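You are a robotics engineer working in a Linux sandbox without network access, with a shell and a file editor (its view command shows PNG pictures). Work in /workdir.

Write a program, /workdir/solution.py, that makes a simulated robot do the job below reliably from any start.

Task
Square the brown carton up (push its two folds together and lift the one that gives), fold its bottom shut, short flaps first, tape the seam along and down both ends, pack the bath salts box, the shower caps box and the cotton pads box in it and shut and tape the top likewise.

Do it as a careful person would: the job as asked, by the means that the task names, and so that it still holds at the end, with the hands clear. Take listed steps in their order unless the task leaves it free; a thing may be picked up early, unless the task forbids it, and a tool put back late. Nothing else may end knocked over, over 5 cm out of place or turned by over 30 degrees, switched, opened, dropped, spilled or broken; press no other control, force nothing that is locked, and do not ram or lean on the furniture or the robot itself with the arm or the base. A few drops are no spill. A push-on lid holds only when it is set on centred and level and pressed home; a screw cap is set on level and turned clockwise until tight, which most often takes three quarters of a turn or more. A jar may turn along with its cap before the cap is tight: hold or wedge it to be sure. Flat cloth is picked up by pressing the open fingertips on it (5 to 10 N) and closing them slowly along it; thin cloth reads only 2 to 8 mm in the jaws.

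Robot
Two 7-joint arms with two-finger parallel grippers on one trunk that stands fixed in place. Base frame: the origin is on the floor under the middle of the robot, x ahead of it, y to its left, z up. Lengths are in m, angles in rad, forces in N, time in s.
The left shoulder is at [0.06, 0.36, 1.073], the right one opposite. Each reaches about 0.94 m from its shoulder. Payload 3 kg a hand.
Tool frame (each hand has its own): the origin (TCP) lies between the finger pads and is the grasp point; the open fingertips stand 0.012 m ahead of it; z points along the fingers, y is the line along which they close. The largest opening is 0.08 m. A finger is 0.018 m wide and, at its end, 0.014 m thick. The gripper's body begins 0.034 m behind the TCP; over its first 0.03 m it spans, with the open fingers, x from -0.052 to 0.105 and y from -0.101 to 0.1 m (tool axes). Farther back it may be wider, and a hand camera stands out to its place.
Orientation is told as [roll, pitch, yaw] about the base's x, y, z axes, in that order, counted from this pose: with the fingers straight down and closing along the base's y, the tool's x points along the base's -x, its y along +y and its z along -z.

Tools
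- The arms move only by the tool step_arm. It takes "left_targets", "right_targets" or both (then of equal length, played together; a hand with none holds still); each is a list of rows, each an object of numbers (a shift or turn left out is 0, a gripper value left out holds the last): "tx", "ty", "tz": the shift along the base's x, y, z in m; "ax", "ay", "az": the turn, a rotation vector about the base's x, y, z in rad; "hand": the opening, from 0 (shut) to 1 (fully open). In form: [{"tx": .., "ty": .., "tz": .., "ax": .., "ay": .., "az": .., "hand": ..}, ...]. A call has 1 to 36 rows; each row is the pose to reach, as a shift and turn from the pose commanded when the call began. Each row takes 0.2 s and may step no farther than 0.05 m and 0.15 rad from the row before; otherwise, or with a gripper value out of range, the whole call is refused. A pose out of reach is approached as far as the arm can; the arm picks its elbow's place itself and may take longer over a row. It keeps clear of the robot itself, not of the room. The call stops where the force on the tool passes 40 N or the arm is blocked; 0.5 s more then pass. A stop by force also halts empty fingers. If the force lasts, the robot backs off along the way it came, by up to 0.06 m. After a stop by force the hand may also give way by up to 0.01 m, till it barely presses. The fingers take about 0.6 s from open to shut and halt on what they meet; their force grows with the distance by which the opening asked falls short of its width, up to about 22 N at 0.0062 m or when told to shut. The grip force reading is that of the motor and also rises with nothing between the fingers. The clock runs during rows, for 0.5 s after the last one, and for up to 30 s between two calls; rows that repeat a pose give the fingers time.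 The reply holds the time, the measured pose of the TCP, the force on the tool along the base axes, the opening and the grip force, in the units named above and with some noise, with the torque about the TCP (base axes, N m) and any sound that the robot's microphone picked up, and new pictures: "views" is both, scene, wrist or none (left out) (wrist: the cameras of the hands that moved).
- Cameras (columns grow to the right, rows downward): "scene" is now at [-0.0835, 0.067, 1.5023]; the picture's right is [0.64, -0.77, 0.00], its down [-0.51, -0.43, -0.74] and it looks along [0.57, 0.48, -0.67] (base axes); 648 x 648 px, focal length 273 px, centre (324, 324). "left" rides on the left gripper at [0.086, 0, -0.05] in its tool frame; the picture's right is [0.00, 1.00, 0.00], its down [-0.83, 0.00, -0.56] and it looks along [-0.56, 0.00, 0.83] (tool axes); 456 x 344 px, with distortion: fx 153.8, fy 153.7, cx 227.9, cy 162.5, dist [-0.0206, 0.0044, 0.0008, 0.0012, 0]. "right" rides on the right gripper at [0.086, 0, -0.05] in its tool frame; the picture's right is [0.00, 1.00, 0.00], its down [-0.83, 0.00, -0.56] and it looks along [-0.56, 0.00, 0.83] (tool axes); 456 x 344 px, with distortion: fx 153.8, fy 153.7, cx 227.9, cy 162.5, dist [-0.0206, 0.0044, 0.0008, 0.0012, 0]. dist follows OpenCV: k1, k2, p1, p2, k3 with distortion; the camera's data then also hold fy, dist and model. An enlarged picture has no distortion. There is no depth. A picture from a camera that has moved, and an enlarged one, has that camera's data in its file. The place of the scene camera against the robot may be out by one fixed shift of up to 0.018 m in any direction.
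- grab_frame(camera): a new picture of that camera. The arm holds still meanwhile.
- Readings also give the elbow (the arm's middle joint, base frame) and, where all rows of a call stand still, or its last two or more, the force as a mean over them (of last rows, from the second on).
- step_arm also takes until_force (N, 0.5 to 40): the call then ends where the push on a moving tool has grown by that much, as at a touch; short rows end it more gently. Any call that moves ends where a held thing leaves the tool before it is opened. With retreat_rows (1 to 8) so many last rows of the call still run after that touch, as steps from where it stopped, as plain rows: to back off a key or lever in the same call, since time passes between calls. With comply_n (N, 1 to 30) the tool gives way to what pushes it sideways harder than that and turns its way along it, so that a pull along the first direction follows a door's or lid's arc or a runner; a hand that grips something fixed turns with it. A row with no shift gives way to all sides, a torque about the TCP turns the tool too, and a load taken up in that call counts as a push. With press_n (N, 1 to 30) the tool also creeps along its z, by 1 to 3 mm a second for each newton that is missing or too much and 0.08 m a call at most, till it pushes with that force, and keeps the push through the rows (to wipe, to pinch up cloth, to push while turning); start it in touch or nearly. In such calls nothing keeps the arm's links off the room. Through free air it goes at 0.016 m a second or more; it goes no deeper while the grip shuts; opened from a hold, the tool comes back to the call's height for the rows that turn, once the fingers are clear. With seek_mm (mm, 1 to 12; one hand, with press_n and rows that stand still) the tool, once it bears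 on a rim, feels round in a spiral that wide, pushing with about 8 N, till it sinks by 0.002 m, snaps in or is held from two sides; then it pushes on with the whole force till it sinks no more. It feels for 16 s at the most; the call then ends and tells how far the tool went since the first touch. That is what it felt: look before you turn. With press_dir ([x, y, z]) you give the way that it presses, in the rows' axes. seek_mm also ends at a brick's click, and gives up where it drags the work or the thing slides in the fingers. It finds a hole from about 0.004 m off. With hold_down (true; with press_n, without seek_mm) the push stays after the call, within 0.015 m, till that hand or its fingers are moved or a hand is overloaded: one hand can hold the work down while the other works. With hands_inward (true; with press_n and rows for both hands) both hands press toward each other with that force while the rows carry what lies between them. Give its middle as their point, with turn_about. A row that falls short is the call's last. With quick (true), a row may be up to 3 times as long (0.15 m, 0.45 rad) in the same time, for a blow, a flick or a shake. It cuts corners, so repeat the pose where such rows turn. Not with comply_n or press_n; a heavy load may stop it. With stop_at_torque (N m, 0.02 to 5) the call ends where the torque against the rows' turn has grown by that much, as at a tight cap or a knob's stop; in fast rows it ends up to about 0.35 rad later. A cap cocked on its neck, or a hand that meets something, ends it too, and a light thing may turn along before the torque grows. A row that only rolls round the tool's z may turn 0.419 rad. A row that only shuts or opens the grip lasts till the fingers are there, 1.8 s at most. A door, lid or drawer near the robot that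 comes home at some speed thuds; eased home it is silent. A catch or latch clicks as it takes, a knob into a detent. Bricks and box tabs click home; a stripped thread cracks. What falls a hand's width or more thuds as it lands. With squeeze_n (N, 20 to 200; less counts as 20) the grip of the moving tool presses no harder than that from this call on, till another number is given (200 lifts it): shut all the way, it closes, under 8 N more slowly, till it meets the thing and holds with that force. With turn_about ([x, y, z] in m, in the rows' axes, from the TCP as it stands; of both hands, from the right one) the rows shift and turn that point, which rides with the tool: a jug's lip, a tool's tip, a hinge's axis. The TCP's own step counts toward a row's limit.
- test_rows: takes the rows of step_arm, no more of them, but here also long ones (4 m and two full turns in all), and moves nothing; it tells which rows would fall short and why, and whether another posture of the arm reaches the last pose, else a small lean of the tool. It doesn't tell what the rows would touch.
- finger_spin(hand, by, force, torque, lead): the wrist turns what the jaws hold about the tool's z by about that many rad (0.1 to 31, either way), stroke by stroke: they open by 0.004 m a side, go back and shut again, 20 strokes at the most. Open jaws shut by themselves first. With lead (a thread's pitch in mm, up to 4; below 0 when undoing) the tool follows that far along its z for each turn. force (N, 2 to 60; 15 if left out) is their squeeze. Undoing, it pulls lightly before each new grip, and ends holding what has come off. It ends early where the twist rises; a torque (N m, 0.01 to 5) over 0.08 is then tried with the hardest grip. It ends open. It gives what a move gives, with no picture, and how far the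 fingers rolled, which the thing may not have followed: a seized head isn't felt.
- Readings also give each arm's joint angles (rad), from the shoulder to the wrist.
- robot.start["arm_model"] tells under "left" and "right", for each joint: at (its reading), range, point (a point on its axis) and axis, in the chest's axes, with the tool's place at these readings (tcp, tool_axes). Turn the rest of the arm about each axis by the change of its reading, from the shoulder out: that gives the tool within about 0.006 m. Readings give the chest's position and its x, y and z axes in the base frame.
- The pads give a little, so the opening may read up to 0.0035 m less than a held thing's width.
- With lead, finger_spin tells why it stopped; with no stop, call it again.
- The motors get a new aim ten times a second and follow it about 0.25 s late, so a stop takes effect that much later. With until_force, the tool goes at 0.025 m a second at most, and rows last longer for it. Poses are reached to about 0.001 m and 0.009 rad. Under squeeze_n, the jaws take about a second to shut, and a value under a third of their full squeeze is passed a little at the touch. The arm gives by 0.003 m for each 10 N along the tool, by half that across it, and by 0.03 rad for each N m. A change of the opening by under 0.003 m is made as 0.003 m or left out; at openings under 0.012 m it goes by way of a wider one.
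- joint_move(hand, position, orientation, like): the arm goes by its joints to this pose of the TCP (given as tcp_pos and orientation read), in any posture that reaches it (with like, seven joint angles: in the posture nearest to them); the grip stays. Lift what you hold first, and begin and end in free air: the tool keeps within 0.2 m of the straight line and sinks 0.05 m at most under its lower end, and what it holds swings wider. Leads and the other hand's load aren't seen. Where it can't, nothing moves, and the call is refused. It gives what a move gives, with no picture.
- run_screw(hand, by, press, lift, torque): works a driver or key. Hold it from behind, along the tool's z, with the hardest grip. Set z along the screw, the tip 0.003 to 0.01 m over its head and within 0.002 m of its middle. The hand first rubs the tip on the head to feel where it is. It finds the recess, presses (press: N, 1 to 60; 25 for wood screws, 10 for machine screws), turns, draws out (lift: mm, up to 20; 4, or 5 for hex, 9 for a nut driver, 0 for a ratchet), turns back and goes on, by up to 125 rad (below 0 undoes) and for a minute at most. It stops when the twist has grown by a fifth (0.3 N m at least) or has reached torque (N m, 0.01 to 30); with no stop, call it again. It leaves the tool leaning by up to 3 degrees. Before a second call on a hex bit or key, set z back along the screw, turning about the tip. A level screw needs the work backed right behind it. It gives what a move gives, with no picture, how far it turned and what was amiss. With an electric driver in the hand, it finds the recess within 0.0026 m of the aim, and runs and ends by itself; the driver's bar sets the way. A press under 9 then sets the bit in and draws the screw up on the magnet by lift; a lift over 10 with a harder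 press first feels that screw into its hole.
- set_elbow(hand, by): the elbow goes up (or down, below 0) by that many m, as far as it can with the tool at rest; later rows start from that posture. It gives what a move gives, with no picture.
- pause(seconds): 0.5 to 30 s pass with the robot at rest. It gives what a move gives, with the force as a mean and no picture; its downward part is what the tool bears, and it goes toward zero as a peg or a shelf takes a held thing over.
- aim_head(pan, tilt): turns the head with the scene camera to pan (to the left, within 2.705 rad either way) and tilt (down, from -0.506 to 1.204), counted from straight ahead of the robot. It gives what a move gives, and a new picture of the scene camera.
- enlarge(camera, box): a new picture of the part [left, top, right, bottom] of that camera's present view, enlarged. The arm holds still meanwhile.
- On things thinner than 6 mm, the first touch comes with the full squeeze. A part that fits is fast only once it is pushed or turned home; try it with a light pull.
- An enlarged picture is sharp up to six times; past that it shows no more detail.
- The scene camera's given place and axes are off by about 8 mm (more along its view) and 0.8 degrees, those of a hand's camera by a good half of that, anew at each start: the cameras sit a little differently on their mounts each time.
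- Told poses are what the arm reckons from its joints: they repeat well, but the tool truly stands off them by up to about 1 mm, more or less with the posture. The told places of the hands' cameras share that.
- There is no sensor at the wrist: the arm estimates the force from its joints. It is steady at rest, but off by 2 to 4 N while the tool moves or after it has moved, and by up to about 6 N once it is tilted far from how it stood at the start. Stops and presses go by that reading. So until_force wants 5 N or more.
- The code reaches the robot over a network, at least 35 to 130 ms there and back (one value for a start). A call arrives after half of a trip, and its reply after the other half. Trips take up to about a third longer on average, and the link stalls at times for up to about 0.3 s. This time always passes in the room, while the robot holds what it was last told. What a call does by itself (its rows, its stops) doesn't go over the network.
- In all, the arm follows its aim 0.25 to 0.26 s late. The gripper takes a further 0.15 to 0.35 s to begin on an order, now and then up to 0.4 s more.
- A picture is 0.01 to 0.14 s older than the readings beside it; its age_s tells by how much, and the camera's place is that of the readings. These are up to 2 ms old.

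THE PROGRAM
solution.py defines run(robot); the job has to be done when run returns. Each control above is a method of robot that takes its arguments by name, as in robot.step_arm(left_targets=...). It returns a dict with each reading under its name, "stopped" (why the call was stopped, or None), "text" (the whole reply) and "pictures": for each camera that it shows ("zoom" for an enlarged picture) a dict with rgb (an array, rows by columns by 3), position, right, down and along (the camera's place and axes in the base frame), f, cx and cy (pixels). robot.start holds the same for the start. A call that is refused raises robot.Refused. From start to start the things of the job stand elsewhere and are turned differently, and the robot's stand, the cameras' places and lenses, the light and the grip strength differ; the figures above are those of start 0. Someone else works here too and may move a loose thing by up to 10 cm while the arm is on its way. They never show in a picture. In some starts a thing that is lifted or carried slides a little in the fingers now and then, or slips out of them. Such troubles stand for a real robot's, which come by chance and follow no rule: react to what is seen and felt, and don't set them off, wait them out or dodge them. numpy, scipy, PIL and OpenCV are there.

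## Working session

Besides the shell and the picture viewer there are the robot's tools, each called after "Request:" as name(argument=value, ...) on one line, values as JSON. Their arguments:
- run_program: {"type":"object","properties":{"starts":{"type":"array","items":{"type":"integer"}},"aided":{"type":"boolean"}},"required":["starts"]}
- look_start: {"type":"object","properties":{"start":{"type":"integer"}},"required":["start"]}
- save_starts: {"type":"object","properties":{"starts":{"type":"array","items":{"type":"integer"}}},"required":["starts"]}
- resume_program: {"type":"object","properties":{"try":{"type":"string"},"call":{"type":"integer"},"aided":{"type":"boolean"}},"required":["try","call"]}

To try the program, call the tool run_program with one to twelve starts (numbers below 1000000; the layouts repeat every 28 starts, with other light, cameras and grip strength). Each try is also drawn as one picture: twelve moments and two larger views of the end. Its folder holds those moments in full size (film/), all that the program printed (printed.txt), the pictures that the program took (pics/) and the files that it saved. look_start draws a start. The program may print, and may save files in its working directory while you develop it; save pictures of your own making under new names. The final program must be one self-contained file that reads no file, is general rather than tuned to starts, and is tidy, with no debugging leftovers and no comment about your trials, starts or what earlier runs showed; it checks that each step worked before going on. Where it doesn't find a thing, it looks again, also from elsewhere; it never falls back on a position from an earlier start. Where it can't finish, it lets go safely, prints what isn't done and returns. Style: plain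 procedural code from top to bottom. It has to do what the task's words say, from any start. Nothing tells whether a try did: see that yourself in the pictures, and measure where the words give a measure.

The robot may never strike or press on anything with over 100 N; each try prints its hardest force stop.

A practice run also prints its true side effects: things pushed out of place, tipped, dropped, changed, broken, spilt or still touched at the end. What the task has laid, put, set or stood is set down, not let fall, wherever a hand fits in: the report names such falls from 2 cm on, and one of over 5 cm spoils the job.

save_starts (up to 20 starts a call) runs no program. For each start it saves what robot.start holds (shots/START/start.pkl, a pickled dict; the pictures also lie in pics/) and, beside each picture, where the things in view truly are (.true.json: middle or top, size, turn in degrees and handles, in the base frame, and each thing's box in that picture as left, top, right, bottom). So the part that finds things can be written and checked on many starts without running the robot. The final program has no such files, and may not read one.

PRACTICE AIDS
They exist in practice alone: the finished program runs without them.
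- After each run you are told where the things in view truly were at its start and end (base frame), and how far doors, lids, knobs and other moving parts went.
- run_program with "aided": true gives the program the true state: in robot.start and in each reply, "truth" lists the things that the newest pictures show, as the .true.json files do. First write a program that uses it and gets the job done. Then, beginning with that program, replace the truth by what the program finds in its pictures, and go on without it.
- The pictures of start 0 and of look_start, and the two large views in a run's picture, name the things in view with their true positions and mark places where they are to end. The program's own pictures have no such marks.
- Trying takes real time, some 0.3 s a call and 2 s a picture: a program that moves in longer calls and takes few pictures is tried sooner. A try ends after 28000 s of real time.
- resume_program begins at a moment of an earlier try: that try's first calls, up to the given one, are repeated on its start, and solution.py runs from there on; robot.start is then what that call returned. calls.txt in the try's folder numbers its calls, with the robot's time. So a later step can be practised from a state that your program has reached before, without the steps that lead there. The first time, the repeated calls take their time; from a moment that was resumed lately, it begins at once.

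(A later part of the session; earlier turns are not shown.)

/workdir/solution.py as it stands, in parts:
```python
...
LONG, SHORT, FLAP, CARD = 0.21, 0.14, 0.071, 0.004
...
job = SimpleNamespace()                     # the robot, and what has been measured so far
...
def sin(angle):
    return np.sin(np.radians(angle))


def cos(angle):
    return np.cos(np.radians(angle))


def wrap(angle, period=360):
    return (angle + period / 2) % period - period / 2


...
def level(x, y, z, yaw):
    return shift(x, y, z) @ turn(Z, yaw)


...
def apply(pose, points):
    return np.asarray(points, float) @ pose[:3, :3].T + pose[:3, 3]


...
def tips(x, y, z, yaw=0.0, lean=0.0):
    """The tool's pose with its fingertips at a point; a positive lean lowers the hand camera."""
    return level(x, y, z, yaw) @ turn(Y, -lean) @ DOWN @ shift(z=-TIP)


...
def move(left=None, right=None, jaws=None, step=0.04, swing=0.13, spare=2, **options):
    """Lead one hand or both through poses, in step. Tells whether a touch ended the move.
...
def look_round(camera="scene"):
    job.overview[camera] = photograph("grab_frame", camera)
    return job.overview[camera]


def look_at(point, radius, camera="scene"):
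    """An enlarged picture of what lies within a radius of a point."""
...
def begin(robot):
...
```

```bash
cd /workdir && cat tail_far.py; echo ------; cat inspect_tail.py; echo -----; cat peek2.py; echo ----; sed -n 1,86p solution.py; sed -n 145,312p solution.py
```

```text
_run = run


def run(robot):
    _run(robot)
    with suppress(Trouble):
        stand_aside()
        move([job.carton @ tips(0, 0.2, 0.22, -90), job.carton @ tips(0.13, 0.1, 0.19, -180)], step=0.03, jaws=1)
    look_round("left")
    picture = look_at(apply(job.carton, (LONG / 2, 0, 0.055)), 0.1, "left")
    cv2.imwrite("far_wall.png", picture["rgb"][..., ::-1])
------

def run(robot):
    begin(robot)
    r=robot.grab_frame(camera='scene'); job.overview['scene']={**r['pictures']['scene'],'camera':'scene'}
    T={t['name']:t for t in r['truth']}
    c=T['brown carton']; yaw=c['yaw']; m=np.array(c['centre'])+0.072*np.array([sin(yaw),-cos(yaw),0]); job.table=m[2]-.05
    W=level(m[0],m[1],job.table,wrap(yaw,180))
    look_at(m,0.17)
    move([W@tips(0,0.2,0.3,-60),W@tips(0.14,0.08,0.22,-130),W@tips(0.135,0.03,0.115,-150)],jaws=1)
    robot.grab_frame(camera='left'); robot.enlarge(camera='left',box=[128,40,328,240])
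-----
import numpy as np
def run(robot):
    s=robot.start
    print('STOP',s.get('stopped'))
    print(s['text'][:1500])
    r=robot.grab_frame(camera='scene')
    for t in r.get('truth',[]):
        if 'gun' in t['name'] or t['name']=='brown carton' or 'inside' in t['name']: print({k:t[k] for k in t if k!='box'})
    robot.enlarge(camera='scene',box=[200,120,500,420])
----
"""Set up a flat carton, tape its bottom, pack three boxes into it, then shut and tape its top.

Lengths are in metres, angles in degrees, poses are 4 x 4 matrices in the base frame.
Things are found by fitting their known shapes to their colours in the scene camera,
which is first calibrated on the two hands. The table's height is found by touch.
"""
import itertools
import re
from contextlib import suppress
from types import SimpleNamespace

import cv2
import numpy as np
from scipy.optimize import least_squares, minimize
from scipy.spatial.transform import Rotation

X, Y, Z = np.eye(3)
CUBE = np.array(list(itertools.product((-0.5, 0.5), repeat=3)))

# The robot.
SIDE = {"left": 1, "right": -1}
DOWN = np.diag([-1.0, 1.0, -1.0, 1.0])      # fingers down, hand camera toward the robot
TIP = 0.012                                 # fingertips ahead of the TCP
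WRIST = 0.2                                 # the wrist behind the TCP
FINGER = 0.009                              # half a finger's width
JAWS = 0.08                                 # largest opening
REACH = 0.775                               # from a shoulder, with the fingers down
FAR_REACH = 0.9                             # with the fingers leaning outward
CREEP = 0.002                               # a row's step at which a hand meets things softly
MARK = (0.0922, 0.0, -0.0659)               # middle of the hand camera's black housing
MARK_SIZE, MARK_TILT = 0.024, -34.2

# The carton. Its frame lies on the table, with x along the long walls.
LONG, SHORT, FLAP, CARD = 0.21, 0.14, 0.071, 0.004
BLANK = np.array([LONG + SHORT, 0.238, 0.013])     # folded flat
RIM = {"bottom": 0.167, "top": 0.098}       # height of the long flaps' hinges with that end up

# The boxes.
BOXES = {
    "bath salts box": (0.085, 0.05, 0.05),
    "shower caps box": (0.09, 0.052, 0.032),
    "cotton pads box": (0.08, 0.054, 0.054),
}

# The tape gun. Its frame lies in its middle, with x toward the nose and z up as it lies.
GUN_HEIGHT = 0.0295
ROLL, ROLL_RADIUS = np.array([0.037, 0.009, 0.0]), 0.054
TAPE, HUB_RADIUS = 0.0494, 0.037            # the roll's width, and its red hub
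ROLLER, ROLLER_RADIUS = np.array([0.141, -0.05, 0.0]), 0.0125
HANDLE, HANDLE_SIZE = np.array([-0.0887, -0.016, 0.002]), (0.1274, 0.018, 0.029)
PLATE = [(x, y, -GUN_HEIGHT) for x, y in ((-0.04, -0.03), (-0.04, 0.028), (0.07, 0.028), (0.15, -0.06))]
GUN_GRASP = np.array([[-1, 0, 0, -0.026], [0, 1, 0, -0.016], [0, 0, -1, -0.001], [0, 0, 0, 1]])
GUN_TAIL = np.array([[-1, 0, 0, -0.13], [0, 1, 0, -0.016], [0, 0, -1, 0.002], [0, 0, 0, 1]])

# How it can come to rest, as height, pitch and bank: on its side plate, overturned, on its roller, or on its roll,
# where the handle dips the more, the farther it juts over the table's edge.
GUN_RESTS = ((GUN_HEIGHT, 0, 0), (GUN_HEIGHT, 4, 180), (0.046, 7, 90),
             (0.049, 21, -90), (0.045, 27, -90), (0.041, 33, -90))

# Tints as (log red/green, log blue/green), counted from the table's own.
TINTS = {
    (0.0, 0.0): "table",
    (0.14, 0.16): "white",
    (0.35, -0.16): "carton",
    (0.27, 0.58): "bath salts box",
    (-0.6, 0.16): "shower caps box",
    (0.48, 0.26): "cotton pads box",
    (1.15, 0.04): "tape gun",
    (1.15, -0.5): "tape gun",
    (0.59, -0.65): "tape",
    (0.59, -1.1): "tape",
}

job = SimpleNamespace()                     # the robot, and what has been measured so far


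class Trouble(Exception):
    """A step did not work."""


class Slipped(Trouble):
    """A thing has left the hand that held it."""


# ---------------------------------------------------------------- geometry



def tips(x, y, z, yaw=0.0, lean=0.0):
    """The tool's pose with its fingertips at a point; a positive lean lowers the hand camera."""
    return level(x, y, z, yaw) @ turn(Y, -lean) @ DOWN @ shift(z=-TIP)


def from_shoulder(hand, points):
    return np.asarray(points)[..., :2] - (0.06, 0.36 * SIDE[hand])


def stretch(hand, points):
    return np.linalg.norm(from_shoulder(hand, points), axis=-1)


def away(hand, point):
    """The level direction from a shoulder to a point."""
    return np.append(from_shoulder(hand, point), 0) / stretch(hand, point)


# ---------------------------------------------------------------- motion

def call(control, **arguments):
    try:
        reply = getattr(job.robot, control)(**arguments)
    except job.robot.Refused as refusal:
        raise Trouble(f"{control} was refused: {refusal}") from refusal
    if "left_tcp_pos" in reply:
        job.reading = reply
    job.heard += " ".join(line for line in reply["text"].splitlines() if line.startswith("heard"))
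    return reply


def measured(hand):
    rotation = Rotation.from_euler("xyz", job.reading[hand + "_orientation"]).as_matrix()
    return rigid(job.reading[hand + "_tcp_pos"], rotation) @ DOWN


def force(hand):
    return np.array(job.reading[hand + "_force"])


def opening(hand):
    return job.reading[hand + "_opening"]


def gripping(hand):
    return job.reading[hand + "_finger_force"] > 4 and opening(hand) > 0.015


def move(left=None, right=None, jaws=None, step=0.04, swing=0.13, spare=2, **options):
    """Lead one hand or both through poses, in step. Tells whether a touch ended the move.

    step (m) and swing (rad) are the most that one row may cover. After a jolt on meeting or on leaving
    something hard, or when a load has slid but is still held, a move goes on `spare` times.
    """
    ways = {hand: [job.aim[hand], *np.reshape(way, (-1, 4, 4))]
            for hand, way in zip(SIDE, (left, right)) if way is not None}
    loaded = [hand for hand in ways if jaws is None and gripping(hand)]
    poses = []
    for leg in range(max(len(way) for way in ways.values()) - 1):
        legs = {hand: (way + way[-1:] * (leg + 1))[leg:leg + 2] for hand, way in ways.items()}
        sizes = np.linalg.norm([change(*ends) for ends in legs.values()], axis=2) / (step, swing)
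        count = max(1, int(np.ceil(sizes.max() - 1e-6)))
        poses += [{hand: between(*ends, (i + 1) / count) for hand, ends in legs.items()} for i in range(count)]
    for first in range(0, len(poses), 36):
        part = poses[first:first + 36]
        targets = {hand + "_targets": [row(job.aim[hand], pose[hand], jaws) for pose in part] for hand in ways}
        reply = call("step_arm", **targets, **options)
        job.aim.update(part[-1])
        if reply["stopped"] or "out of reach" in reply["text"]:
            take_bearings(ways)
            why = reply["stopped"] or "a pose is out of reach"
            if not all(map(gripping, loaded)):
                raise Slipped(why)
            stop, meeting = re.search(r"row (\d+).*(passed its limit|left the tool)", why), step <= 0.012
            if "as much as was asked" in why or ("passed its limit" in why and "until_force" in options):
                return True
            if not (stop and spare and (meeting or stop[1] == "1" or stop[2] == "left the tool")):
                raise Trouble(why)
            rest = {hand: [pose[hand] for pose in poses[first + int(stop[1]) - 1:]] for hand in ways}
            return move(**rest, jaws=jaws, step=CREEP if meeting else step, swing=swing, spare=spare - 1, **options)
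    return False


def row(start, end, jaws):
    values = dict(zip(("tx", "ty", "tz", "ax", "ay", "az"), np.concatenate(change(start, end)).tolist()))
    return values if jaws is None else {**values, "hand": float(jaws)}


def move_both(pairs, **options):
    """Lead both hands through (left, right) pairs of poses."""
    return move(*zip(*pairs), **options)


def move_one(hand, way, **options):
    return move(**{hand: way}, **options)


def set_jaws(hand, jaws, **options):
    move_one(hand, job.aim[hand], jaws=jaws, step=0.01, **options)


def take_bearings(hands):
    """Count further moves from the measured poses; the hands must be at rest and touch nothing."""
    job.aim.update({hand: measured(hand) for hand in hands})


def lift_elbow(hand):
    """Bring an elbow back up if it has sunk to one side."""
    wrist, elbow = from_shoulder(hand, [apply(job.aim[hand], -WRIST * Z), job.reading[hand + "_elbow"]])
    if abs(np.linalg.det([wrist, elbow])) > 0.07 * np.linalg.norm(wrist):
        call("set_elbow", hand=hand, by=0.2)


def withdraw(rests):
    """Take hands up and then to poses of rest, with their elbows up and out of the scene camera's view."""
    move(**{hand: [raised(job.aim[hand], max(0.0, job.table + 0.27 - job.aim[hand][2, 3])), rest, rest, rest]
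            for hand, rest in rests.items()})
    for hand in rests:
        lift_elbow(hand)
    take_bearings(rests)


def stand_aside(hands=tuple(SIDE)):
    withdraw({hand: job.spot @ tips(-0.13, 0.38 * SIDE[hand], 0.34) for hand in hands})


def clear_view():
    withdraw({hand: tips(0.43, 0.5 * side, 1.15) for hand, side in SIDE.items()})


# ---------------------------------------------------------------- vision

def corrected(picture, error):
    """The picture with its camera shifted by error[:3] and turned by error[3:] (rad)."""
    rotation = Rotation.from_rotvec(error[3:])
    axes = {axis: rotation.apply(picture[axis]) for axis in ("right", "down", "along")}
    return {**picture, **axes, "position": picture["position"] + error[:3]}


def project(picture, points):
    sights = np.asarray(points) - picture["position"]
    flat = np.stack([sights @ picture["right"], sights @ picture["down"]], -1) / (sights @ picture["along"])[..., None]
    return flat * picture["f"] + (picture["cx"], picture["cy"])


def photograph(control, camera, **arguments):
    """A new picture; the scene camera's place is corrected by its calibration."""
    (picture,) = call(control, camera=camera, **arguments)["pictures"].values()
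    return {**corrected(picture, job.camera_error * (camera == "scene")), "camera": camera}


def look_round(camera="scene"):
    job.overview[camera] = photograph("grab_frame", camera)
    return job.overview[camera]


def look_at(point, radius, camera="scene"):
    """An enlarged picture of what lies within a radius of a point."""
    whole = job.overview[camera]
    size = np.array(whole["rgb"].shape[1::-1])
    depth = (point - whole["position"]) @ whole["along"]
    half = np.clip(radius * whole["f"] / depth, size.max() / 12, size.min() / 2)
    middle = np.clip(project(whole, point), half, size - half)
    return photograph("enlarge", camera, box=np.concatenate([middle - half, middle + half]).tolist())
```

```bash
cd /workdir && cat > tail_far2.py <<'E'


def run(robot):
    begin(robot)
    r = robot.grab_frame(camera='scene')
    T = {t['name']: t for t in r['truth']}
    c = T['brown carton']; yaw = c['yaw']
    m = np.array(c['centre']) + 0.072 * np.array([sin(yaw), -cos(yaw), 0]); job.table = m[2] - .05
    W = level(m[0], m[1], job.table, wrap(yaw, 180))
    with suppress(Trouble):
        move([W @ tips(0, 0.2, 0.22, -90), W @ tips(0.13, 0.1, 0.19, -180)], step=0.03, jaws=1)
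    look_round("left")
    picture = look_at(apply(W, (LONG / 2, 0, 0.055)), 0.1, "left")
    cv2.imwrite("far_wall.png", picture["rgb"][..., ::-1])
E
cat solution_141.py tail_far2.py > solution.py && python3 -m py_compile solution.py && echo ok
```

```text
ok
```

Request:
resume_program(try="142_start195", call=330, aided=true)

```text
start 195: the program ran to its end; ended at 703 s after 4 calls; force stops 0; side effects: none; picture: runs/143_start195/film.png
truly, at the start (base frame, m): bath salts box middle [0.531, 0.281, 0.762], turned 95.0 degrees; brown carton inside top [0.578, 0.11, 0.811], turned -75.0 degrees; shower caps box middle [0.59, 0.505, 0.753], turned -15.0 degrees; cotton pads box middle [0.418, 0.32, 0.764], turned 135.0 degrees; brown carton back wall middle [0.654, -0.015, 0.748], turned to 178.0 degrees (shut 90.0, open 0.0); brown carton back top flap middle [0.735, 0.006, 0.748], turned to 0.0 degrees (shut 90.0, open 0.0); brown carton back bottom flap middle [0.573, -0.036, 0.748], turned to 0.0 degrees (shut 90.0, open 0.0); red tape gun middle [0.758, -0.242, 0.766], turned 25.0 degrees; brown carton front top flap middle [0.7, 0.141, 0.739], turned to 0.0 degrees (shut 90.0, open 0.0); brown carton left wall middle [0.61, 0.154, 0.745], turned to 2.0 degrees (shut 90.0, open 0.0); brown carton front bottom flap middle [0.538, 0.099, 0.739], turned to 0.0 degrees (shut 90.0, open 0.0); brown carton left top flap middle [0.687, 0.174, 0.745], turned to 0.0 degrees (shut 90.0, open 0.0); brown carton left bottom flap middle [0.533, 0.134, 0.745], turned to 0.0 degrees (shut 90.0, open 0.0); leaflet middle [0.993, 0.145, 0.87], turned -75.0 degrees
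truly, at the end (base frame, m): brown carton middle [0.612, 0.095, 0.787], turned 176.0 degrees; brown carton left top flap middle [0.685, 0.16, 0.832], turned to 90.0 degrees (shut 90.0, open 0.0); brown carton back top flap middle [0.614, 0.203, 0.835], turned to 90.3 degrees (shut 90.0, open 0.0); brown carton left wall middle [0.721, 0.159, 0.787], turned to 87.3 degrees (shut 90.0, open 0.0); brown carton back wall middle [0.616, 0.238, 0.787], turned to 92.7 degrees (shut 90.0, open 0.0); brown carton front top flap middle [0.615, 0.13, 0.835], turned to 90.3 degrees (shut 90.0, open 0.0); brown carton left bottom flap middle [0.685, 0.16, 0.743], turned to 89.7 degrees (shut 90.0, open 0.0); brown carton back bottom flap middle [0.614, 0.203, 0.739], turned to 90.0 degrees (shut 90.0, open 0.0); brown carton right top flap middle [0.543, 0.173, 0.832], turned to 90.0 degrees (shut 90.0, open 0.0); leaflet middle [0.993, 0.145, 0.87], turned -75.0 degrees; brown carton right wall middle [0.508, 0.175, 0.787], turned to 87.3 degrees (shut 90.0, open 0.0); red tape gun middle [0.755, -0.239, 0.766], turned 24.0 degrees
truly, parts that move: brown carton back wall turns from 90 (shut) to 0 (open) degrees: 178 at the start, 46.9 to 178 on the way, 92.7 at the end; brown carton back top flap turns from 90 (shut) to 0 (open) degrees: 0 at the start, -88.6 to 90.3 on the way, 90.3 at the end; brown carton back bottom flap turns from 90 (shut) to 0 (open) degrees: 0 at the start, 0 to 90.5 on the way, 90 at the end; brown carton front top flap turns from 90 (shut) to 0 (open) degrees: 0 at the start, -88 to 90.3 on the way, 90.3 at the end; brown carton left wall turns from 90 (shut) to 0 (open) degrees: 2 at the start, 2 to 133.1 on the way, 87.3 at the end; brown carton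 front bottom flap turns from 90 (shut) to 0 (open) degrees: 0 at the start, -0.3 to 90.5 on the way, 90 at the end; brown carton left top flap turns from 90 (shut) to 0 (open) degrees: 0 at the start, 0 to 93.2 on the way, 90 at the end; brown carton left bottom flap turns from 90 (shut) to 0 (open) degrees: 0 at the start, 0 to 157 on the way, 89.7 at the end
```

```bash
cd /workdir && ls runs/143_start195 runs/143_start195/pics
```

```text
runs/143_start195:
calls.txt
far_wall.png
film
film.png
pics
printed.txt
solution.py

runs/143_start195/pics:
377_zoom.json
377_zoom.png
378_scene.json
378_scene.png
380_left.json
380_left.png
381_zoom.json
381_zoom.png
```

View /workdir/runs/143_start195/far_wall.png

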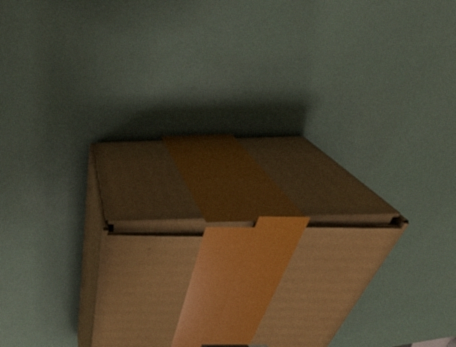

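Request:
resume_program(try="142_start197", call=390, aided=true)

```text
start 197: the program ran to its end; ended at 795 s after 4 calls; force stops 2, the hardest at 49 N; side effects: none; picture: runs/144_start197/film.png
truly, at the start (base frame, m): bath salts box middle [0.505, -0.058, 0.761], turned -35.0 degrees; brown carton inside top [0.631, -0.212, 0.81], turned -94.0 degrees; shower caps box middle [0.567, 0.11, 0.752], turned 177.0 degrees; cotton pads box middle [0.749, -0.025, 0.763], turned -42.0 degrees; brown carton back bottom flap middle [0.58, -0.349, 0.747], turned to 0.0 degrees (shut 90.0, open 0.0); brown carton front bottom flap middle [0.589, -0.209, 0.738], turned to 0.0 degrees (shut 90.0, open 0.0); brown carton left bottom flap middle [0.595, -0.174, 0.744], turned to 0.0 degrees (shut 90.0, open 0.0); brown carton back wall middle [0.664, -0.354, 0.747], turned to 178.0 degrees (shut 90.0, open 0.0); brown carton left wall middle [0.675, -0.179, 0.744], turned to 2.0 degrees (shut 90.0, open 0.0); brown carton back top flap middle [0.748, -0.359, 0.747], turned to 0.0 degrees (shut 90.0, open 0.0); brown carton front top flap middle [0.756, -0.219, 0.738], turned to 0.0 degrees (shut 90.0, open 0.0); brown carton left top flap middle [0.755, -0.184, 0.744], turned to 0.0 degrees (shut 90.0, open 0.0); red tape gun middle [0.549, -0.617, 0.765], turned -11.0 degrees
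truly, at the end (base frame, m): brown carton middle [0.652, -0.029, 0.778], turned 178.0 degrees; bath salts box middle [0.682, 0.003, 0.777], turned -4.0 degrees; shower caps box middle [0.505, 0.39, 0.752], turned 180.0 degrees; cotton pads box middle [0.654, 0.376, 0.763], turned 0.0 degrees; brown carton back top flap middle [0.648, 0.046, 0.927], turned to -1.4 degrees (shut 90.0, open 0.0); brown carton back wall middle [0.649, 0.091, 0.857], turned to 92.6 degrees (shut 90.0, open 0.0); brown carton right top flap middle [0.542, -0.01, 0.884], turned to -0.0 degrees (shut 90.0, open 0.0); red tape gun middle [0.55, -0.615, 0.765], turned -11.0 degrees
truly, parts that move: brown carton back bottom flap turns from 90 (shut) to 0 (open) degrees: 0 at the start, 0 to 90.6 on the way, 52.6 at the end; brown carton front bottom flap turns from 90 (shut) to 0 (open) degrees: 0 at the start, -0.2 to 90.4 on the way, 56.7 at the end; brown carton left bottom flap turns from 90 (shut) to 0 (open) degrees: 0 at the start, 0 to 155.5 on the way, 88.7 at the end; brown carton back wall turns from 90 (shut) to 0 (open) degrees: 178 at the start, 46.2 to 178 on the way, 92.6 at the end; brown carton left wall turns from 90 (shut) to 0 (open) degrees: 2 at the start, 2 to 133.8 on the way, 87.4 at the end; brown carton back top flap turns from 90 (shut) to 0 (open) degrees: 0 at the start, -1.5 to 1.7 on the way, -1.4 at the end; brown carton front top flap turns from 90 (shut) to 0 (open) degrees: 0 at the start, 0 to 62.2 on the way, 34.9 at the end; brown carton left top flap turns from 90 (shut) to 0 (open) degrees: 0 at the start, -0.2 to 0 on the way, -0.2 at the end
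```

Request:
resume_program(try="142_start198", call=379, aided=true)

```text
start 198: the program ran to its end; ended at 832 s after 4 calls; force stops 0; side effects: none; picture: runs/145_start198/film.png
truly, at the start (base frame, m): brown carton middle [0.577, -0.24, 0.743], turned -95.0 degrees; bath salts box middle [0.841, -0.176, 0.767], turned -87.0 degrees; brown carton inside top [0.536, -0.237, 0.815], turned -95.0 degrees; shower caps box middle [0.742, -0.002, 0.758], turned 63.0 degrees; cotton pads box middle [0.752, -0.13, 0.769], turned 44.0 degrees; brown carton back bottom flap middle [0.482, -0.372, 0.752], turned to 0.0 degrees (shut 90.0, open 0.0); brown carton back wall middle [0.565, -0.38, 0.752], turned to 178.0 degrees (shut 90.0, open 0.0); brown carton back top flap middle [0.649, -0.387, 0.752], turned to 0.0 degrees (shut 90.0, open 0.0); brown carton front bottom flap middle [0.494, -0.233, 0.743], turned to 0.0 degrees (shut 90.0, open 0.0); brown carton left bottom flap middle [0.501, -0.198, 0.75], turned to 0.0 degrees (shut 90.0, open 0.0); brown carton left wall middle [0.581, -0.205, 0.75], turned to 2.0 degrees (shut 90.0, open 0.0); brown carton front top flap middle [0.661, -0.248, 0.743], turned to 0.0 degrees (shut 90.0, open 0.0); brown carton left top flap middle [0.66, -0.212, 0.75], turned to 0.0 degrees (shut 90.0, open 0.0); red tape gun middle [0.721, -0.742, 0.771], turned 9.0 degrees
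truly, at the end (base frame, m): brown carton middle [0.624, -0.014, 0.792], turned 3.0 degrees; brown carton right top flap middle [0.701, -0.083, 0.836], turned to 90.0 degrees (shut 90.0, open 0.0); brown carton front top flap middle [0.626, -0.049, 0.84], turned to 90.3 degrees (shut 90.0, open 0.0); brown carton right wall middle [0.736, -0.08, 0.792], turned to 88.6 degrees (shut 90.0, open 0.0); brown carton back top flap middle [0.633, -0.121, 0.84], turned to 90.3 degrees (shut 90.0, open 0.0); brown carton right bottom flap middle [0.701, -0.083, 0.747], turned to 89.7 degrees (shut 90.0, open 0.0); brown carton left top flap middle [0.558, -0.088, 0.836], turned to 90.0 degrees (shut 90.0, open 0.0); brown carton back wall middle [0.635, -0.157, 0.792], turned to 91.4 degrees (shut 90.0, open 0.0); brown carton left wall middle [0.523, -0.09, 0.792], turned to 88.6 degrees (shut 90.0, open 0.0)
truly, parts that move: brown carton back bottom flap turns from 90 (shut) to 0 (open) degrees: 0 at the start, 0 to 90.4 on the way, 90 at the end; brown carton back wall turns from 90 (shut) to 0 (open) degrees: 178 at the start, 46.6 to 178 on the way, 91.4 at the end; brown carton back top flap turns from 90 (shut) to 0 (open) degrees: 0 at the start, -88.2 to 90.3 on the way, 90.3 at the end; brown carton front bottom flap turns from 90 (shut) to 0 (open) degrees: 0 at the start, -0.2 to 90.6 on the way, 90 at the end; brown carton left bottom flap turns from 90 (shut) to 0 (open) degrees: 0 at the start, 0 to 156.5 on the way, 89.7 at the end; brown carton left wall turns from 90 (shut) to 0 (open) degrees: 2 at the start, 2 to 133.4 on the way, 88.6 at the end; brown carton front top flap turns from 90 (shut) to 0 (open) degrees: 0 at the start, -88.4 to 90.3 on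 the way, 90.3 at the end; brown carton left top flap turns from 90 (shut) to 0 (open) degrees: 0 at the start, 0 to 116.4 on the way, 90 at the end
```

Request:
resume_program(try="142_start199", call=458, aided=true)

```text
start 199: the program ran to its end; ended at 889 s after 4 calls; force stops 1, the hardest at 40 N; side effects: none; picture: runs/146_start199/film.png
truly, at the start (base frame, m): brown carton middle [0.627, -0.075, 0.751], turned -92.0 degrees; bath salts box middle [0.613, 0.128, 0.774], turned 106.0 degrees; brown carton inside top [0.585, -0.074, 0.822], turned -92.0 degrees; shower caps box middle [0.505, 0.155, 0.765], turned -8.0 degrees; cotton pads box middle [0.668, 0.26, 0.776], turned 45.0 degrees; brown carton back wall middle [0.621, -0.215, 0.76], turned to 178.0 degrees (shut 90.0, open 0.0); brown carton back top flap middle [0.705, -0.218, 0.76], turned to 0.0 degrees (shut 90.0, open 0.0); brown carton back bottom flap middle [0.537, -0.212, 0.76], turned to 0.0 degrees (shut 90.0, open 0.0); brown carton front top flap middle [0.711, -0.078, 0.751], turned to 0.0 degrees (shut 90.0, open 0.0); brown carton left wall middle [0.628, -0.04, 0.757], turned to 2.0 degrees (shut 90.0, open 0.0); brown carton left top flap middle [0.708, -0.043, 0.757], turned to 0.0 degrees (shut 90.0, open 0.0); brown carton front bottom flap middle [0.543, -0.072, 0.751], turned to 0.0 degrees (shut 90.0, open 0.0); brown carton left bottom flap middle [0.548, -0.037, 0.757], turned to 0.0 degrees (shut 90.0, open 0.0); red tape gun middle [0.656, -0.463, 0.778], turned 8.0 degrees; leaflet middle [0.992, -0.16, 0.882], turned -92.0 degrees
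truly, at the end (base frame, m): brown carton middle [0.632, -0.07, 0.799], turned 180.0 degrees; brown carton left top flap middle [0.701, 0.0, 0.843], turned to 90.0 degrees (shut 90.0, open 0.0); brown carton back top flap middle [0.626, 0.038, 0.847], turned to 90.3 degrees (shut 90.0, open 0.0); brown carton left wall middle [0.736, 0.001, 0.799], turned to 87.3 degrees (shut 90.0, open 0.0); brown carton back wall middle [0.627, 0.073, 0.799], turned to 92.7 degrees (shut 90.0, open 0.0); brown carton front top flap middle [0.632, -0.035, 0.847], turned to 90.3 degrees (shut 90.0, open 0.0); brown carton back bottom flap middle [0.626, 0.038, 0.751], turned to 90.0 degrees (shut 90.0, open 0.0); brown carton right top flap middle [0.558, 0.004, 0.843], turned to 90.0 degrees (shut 90.0, open 0.0); brown carton right wall middle [0.523, 0.002, 0.799], turned to 87.3 degrees (shut 90.0, open 0.0); leaflet middle [0.992, -0.16, 0.882], turned -92.0 degrees; red tape gun middle [0.655, -0.45, 0.778], turned 3.0 degrees
truly, parts that move: brown carton back wall turns from 90 (shut) to 0 (open) degrees: 178 at the start, 47.2 to 178 on the way, 92.7 at the end; brown carton back top flap turns from 90 (shut) to 0 (open) degrees: 0 at the start, -87.1 to 90.3 on the way, 90.3 at the end; brown carton back bottom flap turns from 90 (shut) to 0 (open) degrees: 0 at the start, 0 to 90.4 on the way, 90 at the end; brown carton front top flap turns from 90 (shut) to 0 (open) degrees: 0 at the start, -88.5 to 90.3 on the way, 90.3 at the end; brown carton left wall turns from 90 (shut) to 0 (open) degrees: 2 at the start, 2 to 132.8 on the way, 87.3 at the end; brown carton left top flap turns from 90 (shut) to 0 (open) degrees: 0 at the start, 0 to 93 on the way, 90 at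 the end; brown carton front bottom flap turns from 90 (shut) to 0 (open) degrees: 0 at the start, -0.3 to 90.4 on the way, 90 at the end; brown carton left bottom flap turns from 90 (shut) to 0 (open) degrees: 0 at the start, 0 to 153.2 on the way, 89.7 at the end
```

Request:
resume_program(try="142_start200", call=412, aided=true)

```text
start 200: the program ran to its end; ended at 833 s after 4 calls; force stops 1, the hardest at 40 N; side effects: none; picture: runs/147_start200/film.png
truly, at the start (base frame, m): bath salts box middle [0.608, -0.108, 0.767], turned -98.0 degrees; brown carton inside top [0.637, -0.318, 0.816], turned -115.0 degrees; shower caps box middle [0.728, -0.003, 0.758], turned 4.0 degrees; cotton pads box middle [0.849, -0.218, 0.769], turned 169.0 degrees; brown carton back bottom flap middle [0.539, -0.427, 0.753], turned to 0.0 degrees (shut 90.0, open 0.0); brown carton right bottom flap middle [0.528, -0.46, 0.746], turned to -0.0 degrees (shut 90.0, open 0.0); brown carton back wall middle [0.615, -0.463, 0.753], turned to 178.0 degrees (shut 90.0, open 0.0); brown carton front bottom flap middle [0.599, -0.3, 0.744], turned to 0.0 degrees (shut 90.0, open 0.0); brown carton back top flap middle [0.691, -0.498, 0.753], turned to 0.0 degrees (shut 90.0, open 0.0); brown carton left bottom flap middle [0.617, -0.27, 0.75], turned to 0.0 degrees (shut 90.0, open 0.0); brown carton left wall middle [0.69, -0.304, 0.75], turned to 2.0 degrees (shut 90.0, open 0.0); red tape gun middle [0.611, -0.705, 0.771], turned -10.0 degrees; brown carton left top flap middle [0.762, -0.338, 0.75], turned to 0.0 degrees (shut 90.0, open 0.0)
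truly, at the end (base frame, m): brown carton middle [0.61, -0.048, 0.792], turned 6.0 degrees; brown carton right top flap middle [0.69, -0.113, 0.836], turned to 90.0 degrees (shut 90.0, open 0.0); brown carton front top flap middle [0.614, -0.084, 0.84], turned to 90.3 degrees (shut 90.0, open 0.0); brown carton right wall middle [0.726, -0.109, 0.792], turned to 88.3 degrees (shut 90.0, open 0.0); brown carton back top flap middle [0.625, -0.155, 0.84], turned to 90.3 degrees (shut 90.0, open 0.0); brown carton right bottom flap middle [0.69, -0.113, 0.748], turned to 89.7 degrees (shut 90.0, open 0.0); brown carton left top flap middle [0.548, -0.126, 0.836], turned to 90.0 degrees (shut 90.0, open 0.0); brown carton back wall middle [0.629, -0.191, 0.792], turned to 91.7 degrees (shut 90.0, open 0.0); brown carton left wall middle [0.513, -0.131, 0.792], turned to 88.3 degrees (shut 90.0, open 0.0)
truly, parts that move: brown carton back bottom flap turns from 90 (shut) to 0 (open) degrees: 0 at the start, 0 to 90.3 on the way, 90 at the end; brown carton right bottom flap turns from 90 (shut) to 0 (open) degrees: -0 at the start, -0 to 155.5 on the way, 89.7 at the end; brown carton back wall turns from 90 (shut) to 0 (open) degrees: 178 at the start, 46.7 to 178 on the way, 91.7 at the end; brown carton front bottom flap turns from 90 (shut) to 0 (open) degrees: 0 at the start, -0.2 to 90.5 on the way, 90 at the end; brown carton back top flap turns from 90 (shut) to 0 (open) degrees: 0 at the start, -85.3 to 90.3 on the way, 90.3 at the end; brown carton left bottom flap turns from 90 (shut) to 0 (open) degrees: 0 at the start, 0 to 154 on the way, 89.7 at the end; brown carton left wall turns from 90 (shut) to 0 (open) degrees: 2 at the start, 2 to 133.3 on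 the way, 88.3 at the end; brown carton left top flap turns from 90 (shut) to 0 (open) degrees: 0 at the start, 0 to 116.5 on the way, 90 at the end
```

Request:
resume_program(try="142_start201", call=371, aided=true)

```text
start 201: the program ran to its end; ended at 767 s after 4 calls; force stops 0; side effects: none; picture: runs/148_start201/film.png
truly, at the start (base frame, m): brown carton middle [0.583, -0.253, 0.75], turned -103.0 degrees; bath salts box middle [0.8, -0.073, 0.774], turned -89.0 degrees; brown carton inside top [0.542, -0.243, 0.822], turned -103.0 degrees; shower caps box middle [0.667, -0.117, 0.765], turned 164.0 degrees; cotton pads box middle [0.704, 0.033, 0.776], turned 29.0 degrees; brown carton back wall middle [0.551, -0.389, 0.759], turned to 178.0 degrees (shut 90.0, open 0.0); brown carton back bottom flap middle [0.469, -0.37, 0.759], turned to 0.0 degrees (shut 90.0, open 0.0); brown carton back top flap middle [0.633, -0.408, 0.759], turned to 0.0 degrees (shut 90.0, open 0.0); brown carton front bottom flap middle [0.502, -0.233, 0.75], turned to 0.0 degrees (shut 90.0, open 0.0); brown carton left wall middle [0.591, -0.218, 0.757], turned to 2.0 degrees (shut 90.0, open 0.0); brown carton front top flap middle [0.665, -0.272, 0.75], turned to 0.0 degrees (shut 90.0, open 0.0); brown carton left bottom flap middle [0.513, -0.2, 0.757], turned to 0.0 degrees (shut 90.0, open 0.0); brown carton left top flap middle [0.669, -0.237, 0.757], turned to 0.0 degrees (shut 90.0, open 0.0)
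truly, at the end (base frame, m): brown carton middle [0.601, -0.068, 0.798], turned 8.0 degrees; brown carton right top flap middle [0.685, -0.13, 0.843], turned to 90.0 degrees (shut 90.0, open 0.0); brown carton front top flap middle [0.606, -0.103, 0.846], turned to 90.3 degrees (shut 90.0, open 0.0); brown carton right wall middle [0.72, -0.124, 0.798], turned to 87.2 degrees (shut 90.0, open 0.0); brown carton back top flap middle [0.622, -0.174, 0.846], turned to 90.3 degrees (shut 90.0, open 0.0); brown carton right bottom flap middle [0.685, -0.13, 0.754], turned to 89.7 degrees (shut 90.0, open 0.0); brown carton left top flap middle [0.543, -0.146, 0.843], turned to 90.0 degrees (shut 90.0, open 0.0); brown carton back wall middle [0.627, -0.209, 0.798], turned to 92.8 degrees (shut 90.0, open 0.0); brown carton left wall middle [0.508, -0.153, 0.798], turned to 87.2 degrees (shut 90.0, open 0.0)
truly, parts that move: brown carton back wall turns from 90 (shut) to 0 (open) degrees: 178 at the start, 46.8 to 178 on the way, 92.8 at the end; brown carton back bottom flap turns from 90 (shut) to 0 (open) degrees: 0 at the start, 0 to 90.3 on the way, 90 at the end; brown carton back top flap turns from 90 (shut) to 0 (open) degrees: 0 at the start, -88.8 to 90.3 on the way, 90.3 at the end; brown carton front bottom flap turns from 90 (shut) to 0 (open) degrees: 0 at the start, -0.2 to 90.4 on the way, 90 at the end; brown carton left wall turns from 90 (shut) to 0 (open) degrees: 2 at the start, 2 to 133.2 on the way, 87.2 at the end; brown carton front top flap turns from 90 (shut) to 0 (open) degrees: 0 at the start, -88.1 to 90.3 on the way, 90.3 at the end; brown carton left bottom flap turns from 90 (shut) to 0 (open) degrees: 0 at the start, 0 to 152.9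 on the way, 89.7 at the end; brown carton left top flap turns from 90 (shut) to 0 (open) degrees: 0 at the start, 0 to 116.5 on the way, 90 at the end
```

Request:
resume_program(try="142_start202", call=354, aided=true)

```text
start 202: the program ran to its end; ended at 745 s after 4 calls; force stops 0; side effects: none; picture: runs/149_start202/film.png
truly, at the start (base frame, m): brown carton middle [0.694, 0.019, 0.751], turned -92.0 degrees; bath salts box middle [0.562, 0.199, 0.774], turned 38.0 degrees; brown carton inside top [0.651, 0.02, 0.823], turned -92.0 degrees; shower caps box middle [0.512, 0.308, 0.765], turned -162.0 degrees; cotton pads box middle [0.621, 0.327, 0.776], turned -157.0 degrees; brown carton back bottom flap middle [0.605, -0.119, 0.76], turned to 0.0 degrees (shut 90.0, open 0.0); brown carton front bottom flap middle [0.61, 0.021, 0.751], turned to 0.0 degrees (shut 90.0, open 0.0); brown carton left bottom flap middle [0.615, 0.056, 0.758], turned to 0.0 degrees (shut 90.0, open 0.0); brown carton back wall middle [0.689, -0.121, 0.76], turned to 178.0 degrees (shut 90.0, open 0.0); brown carton left wall middle [0.695, 0.054, 0.758], turned to 2.0 degrees (shut 90.0, open 0.0); brown carton back top flap middle [0.773, -0.124, 0.76], turned to 0.0 degrees (shut 90.0, open 0.0); brown carton front top flap middle [0.777, 0.016, 0.751], turned to 0.0 degrees (shut 90.0, open 0.0); brown carton left top flap middle [0.775, 0.051, 0.758], turned to 0.0 degrees (shut 90.0, open 0.0); red tape gun middle [0.699, -0.334, 0.778], turned 11.0 degrees
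truly, at the end (base frame, m): brown carton middle [0.628, 0.019, 0.799], turned -180.0 degrees; brown carton left top flap middle [0.696, 0.089, 0.844], turned to 90.0 degrees (shut 90.0, open 0.0); brown carton back top flap middle [0.621, 0.127, 0.847], turned to 90.3 degrees (shut 90.0, open 0.0); brown carton left wall middle [0.731, 0.091, 0.799], turned to 87.3 degrees (shut 90.0, open 0.0); brown carton back wall middle [0.621, 0.162, 0.799], turned to 92.7 degrees (shut 90.0, open 0.0); leaflet middle [0.913, 0.097, 0.882], turned -82.0 degrees; brown carton front top flap middle [0.628, 0.054, 0.847], turned to 90.3 degrees (shut 90.0, open 0.0); brown carton back bottom flap middle [0.621, 0.127, 0.751], turned to 90.0 degrees (shut 90.0, open 0.0); brown carton right top flap middle [0.553, 0.092, 0.844], turned to 90.0 degrees (shut 90.0, open 0.0); brown carton right wall middle [0.518, 0.09, 0.799], turned to 87.3 degrees (shut 90.0, open 0.0); red tape gun middle [0.698, -0.331, 0.778], turned 12.0 degrees
truly, parts that move: brown carton back bottom flap turns from 90 (shut) to 0 (open) degrees: 0 at the start, 0 to 90.4 on the way, 90 at the end; brown carton front bottom flap turns from 90 (shut) to 0 (open) degrees: 0 at the start, -0.3 to 90.5 on the way, 90 at the end; brown carton left bottom flap turns from 90 (shut) to 0 (open) degrees: 0 at the start, 0 to 157 on the way, 89.7 at the end; brown carton back wall turns from 90 (shut) to 0 (open) degrees: 178 at the start, 46.7 to 178 on the way, 92.7 at the end; brown carton left wall turns from 90 (shut) to 0 (open) degrees: 2 at the start, 2 to 133.3 on the way, 87.3 at the end; brown carton back top flap turns from 90 (shut) to 0 (open) degrees: 0 at the start, -88.5 to 90.3 on the way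, 90.3 at the end; brown carton front top flap turns from 90 (shut) to 0 (open) degrees: 0 at the start, -88.5 to 90.3 on the way, 90.3 at the end; brown carton left top flap turns from 90 (shut) to 0 (open) degrees: 0 at the start, 0 to 93.1 on the way, 90 at the end
```

Request:
resume_program(try="142_start203", call=347, aided=true)

```text
start 203: the program crashed; ended at 720 s after 1 calls; force stops 0; side effects: none; picture: runs/150_start203/film.png
truly, at the start (base frame, m): bath salts box middle [0.763, 0.105, 0.772], turned -169.0 degrees; brown carton inside top [0.618, -0.178, 0.821], turned -128.0 degrees; shower caps box middle [0.54, 0.036, 0.763], turned -78.0 degrees; cotton pads box middle [0.686, -0.024, 0.774], turned -30.0 degrees; brown carton right bottom flap middle [0.48, -0.291, 0.751], turned to -0.0 degrees (shut 90.0, open 0.0); brown carton back bottom flap middle [0.499, -0.261, 0.758], turned to 0.0 degrees (shut 90.0, open 0.0); brown carton back wall middle [0.564, -0.314, 0.758], turned to 178.0 degrees (shut 90.0, open 0.0); brown carton left bottom flap middle [0.611, -0.127, 0.755], turned to 0.0 degrees (shut 90.0, open 0.0); brown carton front bottom flap middle [0.586, -0.152, 0.749], turned to 0.0 degrees (shut 90.0, open 0.0); brown carton back top flap middle [0.63, -0.366, 0.758], turned to 0.0 degrees (shut 90.0, open 0.0); brown carton left wall middle [0.673, -0.177, 0.755], turned to 2.0 degrees (shut 90.0, open 0.0); brown carton front top flap middle [0.717, -0.256, 0.749], turned to 0.0 degrees (shut 90.0, open 0.0)
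truly, at the end (base frame, m): brown carton middle [0.633, -0.07, 0.797], turned 179.0 degrees; bath salts box middle [0.682, -0.005, 0.779], turned 176.0 degrees; brown carton inside top [0.634, 0.001, 0.755], turned 179.0 degrees; shower caps box middle [0.683, -0.01, 0.82], turned -1.0 degrees; cotton pads box middle [0.584, -0.001, 0.781], turned 178.0 degrees; brown carton back top flap middle [0.629, 0.038, 0.845], turned to 90.3 degrees (shut 90.0, open 0.0); brown carton front top flap middle [0.633, -0.035, 0.845], turned to 90.3 degrees (shut 90.0, open 0.0)
truly, parts that move: brown carton right bottom flap turns from 90 (shut) to 0 (open) degrees: -0 at the start, -0 to 160.7 on the way, 89.7 at the end; brown carton back bottom flap turns from 90 (shut) to 0 (open) degrees: 0 at the start, 0 to 90.5 on the way, 90 at the end; brown carton back wall turns from 90 (shut) to 0 (open) degrees: 178 at the start, 46.9 to 178 on the way, 92.7 at the end; brown carton left bottom flap turns from 90 (shut) to 0 (open) degrees: 0 at the start, 0 to 150.7 on the way, 89.7 at the end; brown carton front bottom flap turns from 90 (shut) to 0 (open) degrees: 0 at the start, -0.3 to 90.4 on the way, 90 at the end; brown carton back top flap turns from 90 (shut) to 0 (open) degrees: 0 at the start, -86.6 to 90.3 on the way, 90.3 at the end; brown carton left wall turns from 90 (shut) to 0 (open) degrees: 2 at the start, 2 to 133.1 on the way, 87.3 at the end; brown carton front top flap turns from 90 (shut) to 0 (open) degrees: 0 at the start, -87.9 to 90.3 on the way, 90.3 at the end
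Traceback (most recent call last):
  File "solution.py", line 1590, in run
    c = T['brown carton']; yaw = c['yaw']
        ~^^^^^^^^^^^^^^^^
KeyError: 'brown carton'
```

Request:
resume_program(try="142_start204", call=366, aided=true)

```text
start 204: the program crashed; ended at 769 s after 1 calls; force stops 0; side effects: none; picture: runs/151_start204/film.png
truly, at the start (base frame, m): bath salts box middle [0.598, 0.003, 0.76], turned -121.0 degrees; brown carton inside top [0.62, -0.155, 0.809], turned -124.0 degrees; shower caps box middle [0.844, 0.06, 0.751], turned -168.0 degrees; cotton pads box middle [0.717, 0.088, 0.762], turned 147.0 degrees; brown carton back top flap middle [0.645, -0.342, 0.746], turned to 0.0 degrees (shut 90.0, open 0.0); brown carton back wall middle [0.576, -0.295, 0.746], turned to 178.0 degrees (shut 90.0, open 0.0); brown carton back bottom flap middle [0.507, -0.248, 0.746], turned to 0.0 degrees (shut 90.0, open 0.0); brown carton front top flap middle [0.724, -0.226, 0.737], turned to 0.0 degrees (shut 90.0, open 0.0); brown carton left top flap middle [0.741, -0.195, 0.744], turned to 0.0 degrees (shut 90.0, open 0.0); brown carton left wall middle [0.674, -0.15, 0.744], turned to 2.0 degrees (shut 90.0, open 0.0); brown carton front bottom flap middle [0.585, -0.132, 0.737], turned to 0.0 degrees (shut 90.0, open 0.0); leaflet middle [0.902, -0.255, 0.868], turned -96.0 degrees; brown carton left bottom flap middle [0.608, -0.105, 0.744], turned to 0.0 degrees (shut 90.0, open 0.0); red tape gun middle [0.661, -0.599, 0.764], turned 5.0 degrees
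truly, at the end (base frame, m): brown carton middle [0.634, -0.069, 0.785], turned -180.0 degrees; bath salts box middle [0.683, 0.001, 0.768], turned -179.0 degrees; brown carton inside top [0.634, 0.003, 0.743], turned -180.0 degrees; shower caps box middle [0.682, -0.008, 0.809], turned 180.0 degrees; cotton pads box middle [0.588, 0.0, 0.77], turned 3.0 degrees; red tape gun middle [0.659, -0.596, 0.764], turned 5.0 degrees; brown carton back top flap middle [0.627, 0.039, 0.833], turned to 90.3 degrees (shut 90.0, open 0.0); brown carton back wall middle [0.627, 0.074, 0.785], turned to 92.7 degrees (shut 90.0, open 0.0); brown carton front top flap middle [0.634, -0.033, 0.833], turned to 90.3 degrees (shut 90.0, open 0.0)
truly, parts that move: brown carton back top flap turns from 90 (shut) to 0 (open) degrees: 0 at the start, -88.5 to 90.3 on the way, 90.3 at the end; brown carton back wall turns from 90 (shut) to 0 (open) degrees: 178 at the start, 47.2 to 178 on the way, 92.7 at the end; brown carton back bottom flap turns from 90 (shut) to 0 (open) degrees: 0 at the start, 0 to 90.4 on the way, 90 at the end; brown carton front top flap turns from 90 (shut) to 0 (open) degrees: 0 at the start, -88.6 to 90.3 on the way, 90.3 at the end; brown carton left top flap turns from 90 (shut) to 0 (open) degrees: 0 at the start, 0 to 93.2 on the way, 90 at the end; brown carton left wall turns from 90 (shut) to 0 (open) degrees: 2 at the start, 2 to 132.8 on the way, 87.3 at the end; brown carton front bottom flap turns from 90 (shut) to 0 (open) degrees: 0 at the start, -0.1 to 90.3 on the way, 90 at the end; brown carton left bottom flap turns from 90 (shut) to 0 (open) degrees: 0 at the start, 0 to 155.3 on the way, 89.7 at the end
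Traceback (most recent call last):
  File "solution.py", line 1590, in run
    c = T['brown carton']; yaw = c['yaw']
        ~^^^^^^^^^^^^^^^^
KeyError: 'brown carton'
```

Request:
resume_program(try="142_start205", call=345, aided=true)

```text
start 205: the program ran to its end; ended at 745 s after 4 calls; force stops 0; side effects: none; picture: runs/152_start205/film.png
truly, at the start (base frame, m): bath salts box middle [0.504, 0.248, 0.763], turned -14.0 degrees; brown carton inside top [0.679, 0.119, 0.812], turned -85.0 degrees; shower caps box middle [0.565, 0.379, 0.754], turned 73.0 degrees; cotton pads box middle [0.725, 0.338, 0.765], turned -99.0 degrees; brown carton back bottom flap middle [0.649, -0.024, 0.749], turned to 0.0 degrees (shut 90.0, open 0.0); brown carton front bottom flap middle [0.637, 0.115, 0.74], turned to 0.0 degrees (shut 90.0, open 0.0); brown carton left bottom flap middle [0.638, 0.151, 0.746], turned to 0.0 degrees (shut 90.0, open 0.0); brown carton back wall middle [0.733, -0.017, 0.749], turned to 178.0 degrees (shut 90.0, open 0.0); brown carton left wall middle [0.718, 0.157, 0.746], turned to 2.0 degrees (shut 90.0, open 0.0); brown carton back top flap middle [0.816, -0.01, 0.749], turned to 0.0 degrees (shut 90.0, open 0.0)
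truly, at the end (base frame, m): brown carton middle [0.619, 0.052, 0.788], turned 179.0 degrees; brown carton left top flap middle [0.688, 0.121, 0.832], turned to 90.0 degrees (shut 90.0, open 0.0); brown carton back top flap middle [0.615, 0.16, 0.836], turned to 90.3 degrees (shut 90.0, open 0.0); brown carton left wall middle [0.724, 0.122, 0.788], turned to 87.3 degrees (shut 90.0, open 0.0); brown carton back wall middle [0.615, 0.195, 0.788], turned to 92.7 degrees (shut 90.0, open 0.0); brown carton front top flap middle [0.62, 0.088, 0.836], turned to 90.3 degrees (shut 90.0, open 0.0); brown carton left bottom flap middle [0.688, 0.121, 0.744], turned to 89.7 degrees (shut 90.0, open 0.0); brown carton right top flap middle [0.546, 0.127, 0.832], turned to 90.0 degrees (shut 90.0, open 0.0); leaflet middle [1.003, 0.111, 0.871], turned -70.0 degrees; brown carton right wall middle [0.51, 0.126, 0.788], turned to 87.3 degrees (shut 90.0, open 0.0); red tape gun middle [0.739, -0.297, 0.767], turned 34.0 degrees
truly, parts that move: brown carton back bottom flap turns from 90 (shut) to 0 (open) degrees: 0 at the start, 0 to 90.5 on the way, 90 at the end; brown carton front bottom flap turns from 90 (shut) to 0 (open) degrees: 0 at the start, 0 to 90.5 on the way, 90 at the end; brown carton left bottom flap turns from 90 (shut) to 0 (open) degrees: 0 at the start, 0 to 155 on the way, 89.7 at the end; brown carton back wall turns from 90 (shut) to 0 (open) degrees: 178 at the start, 46.2 to 178 on the way, 92.7 at the end; brown carton left wall turns from 90 (shut) to 0 (open) degrees: 2 at the start, 2 to 133.8 on the way, 87.3 at the end; brown carton back top flap turns from 90 (shut) to 0 (open) degrees: 0 at the start, -88.7 to 90.3 on the way, 90.3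 at the end; brown carton left top flap turns from 90 (shut) to 0 (open) degrees: 0 at the start, 0 to 93.2 on the way, 90 at the end; brown carton right top flap turns from 90 (shut) to 0 (open) degrees: 90 at the start, 90 to 90 on the way, 90 at the end
```

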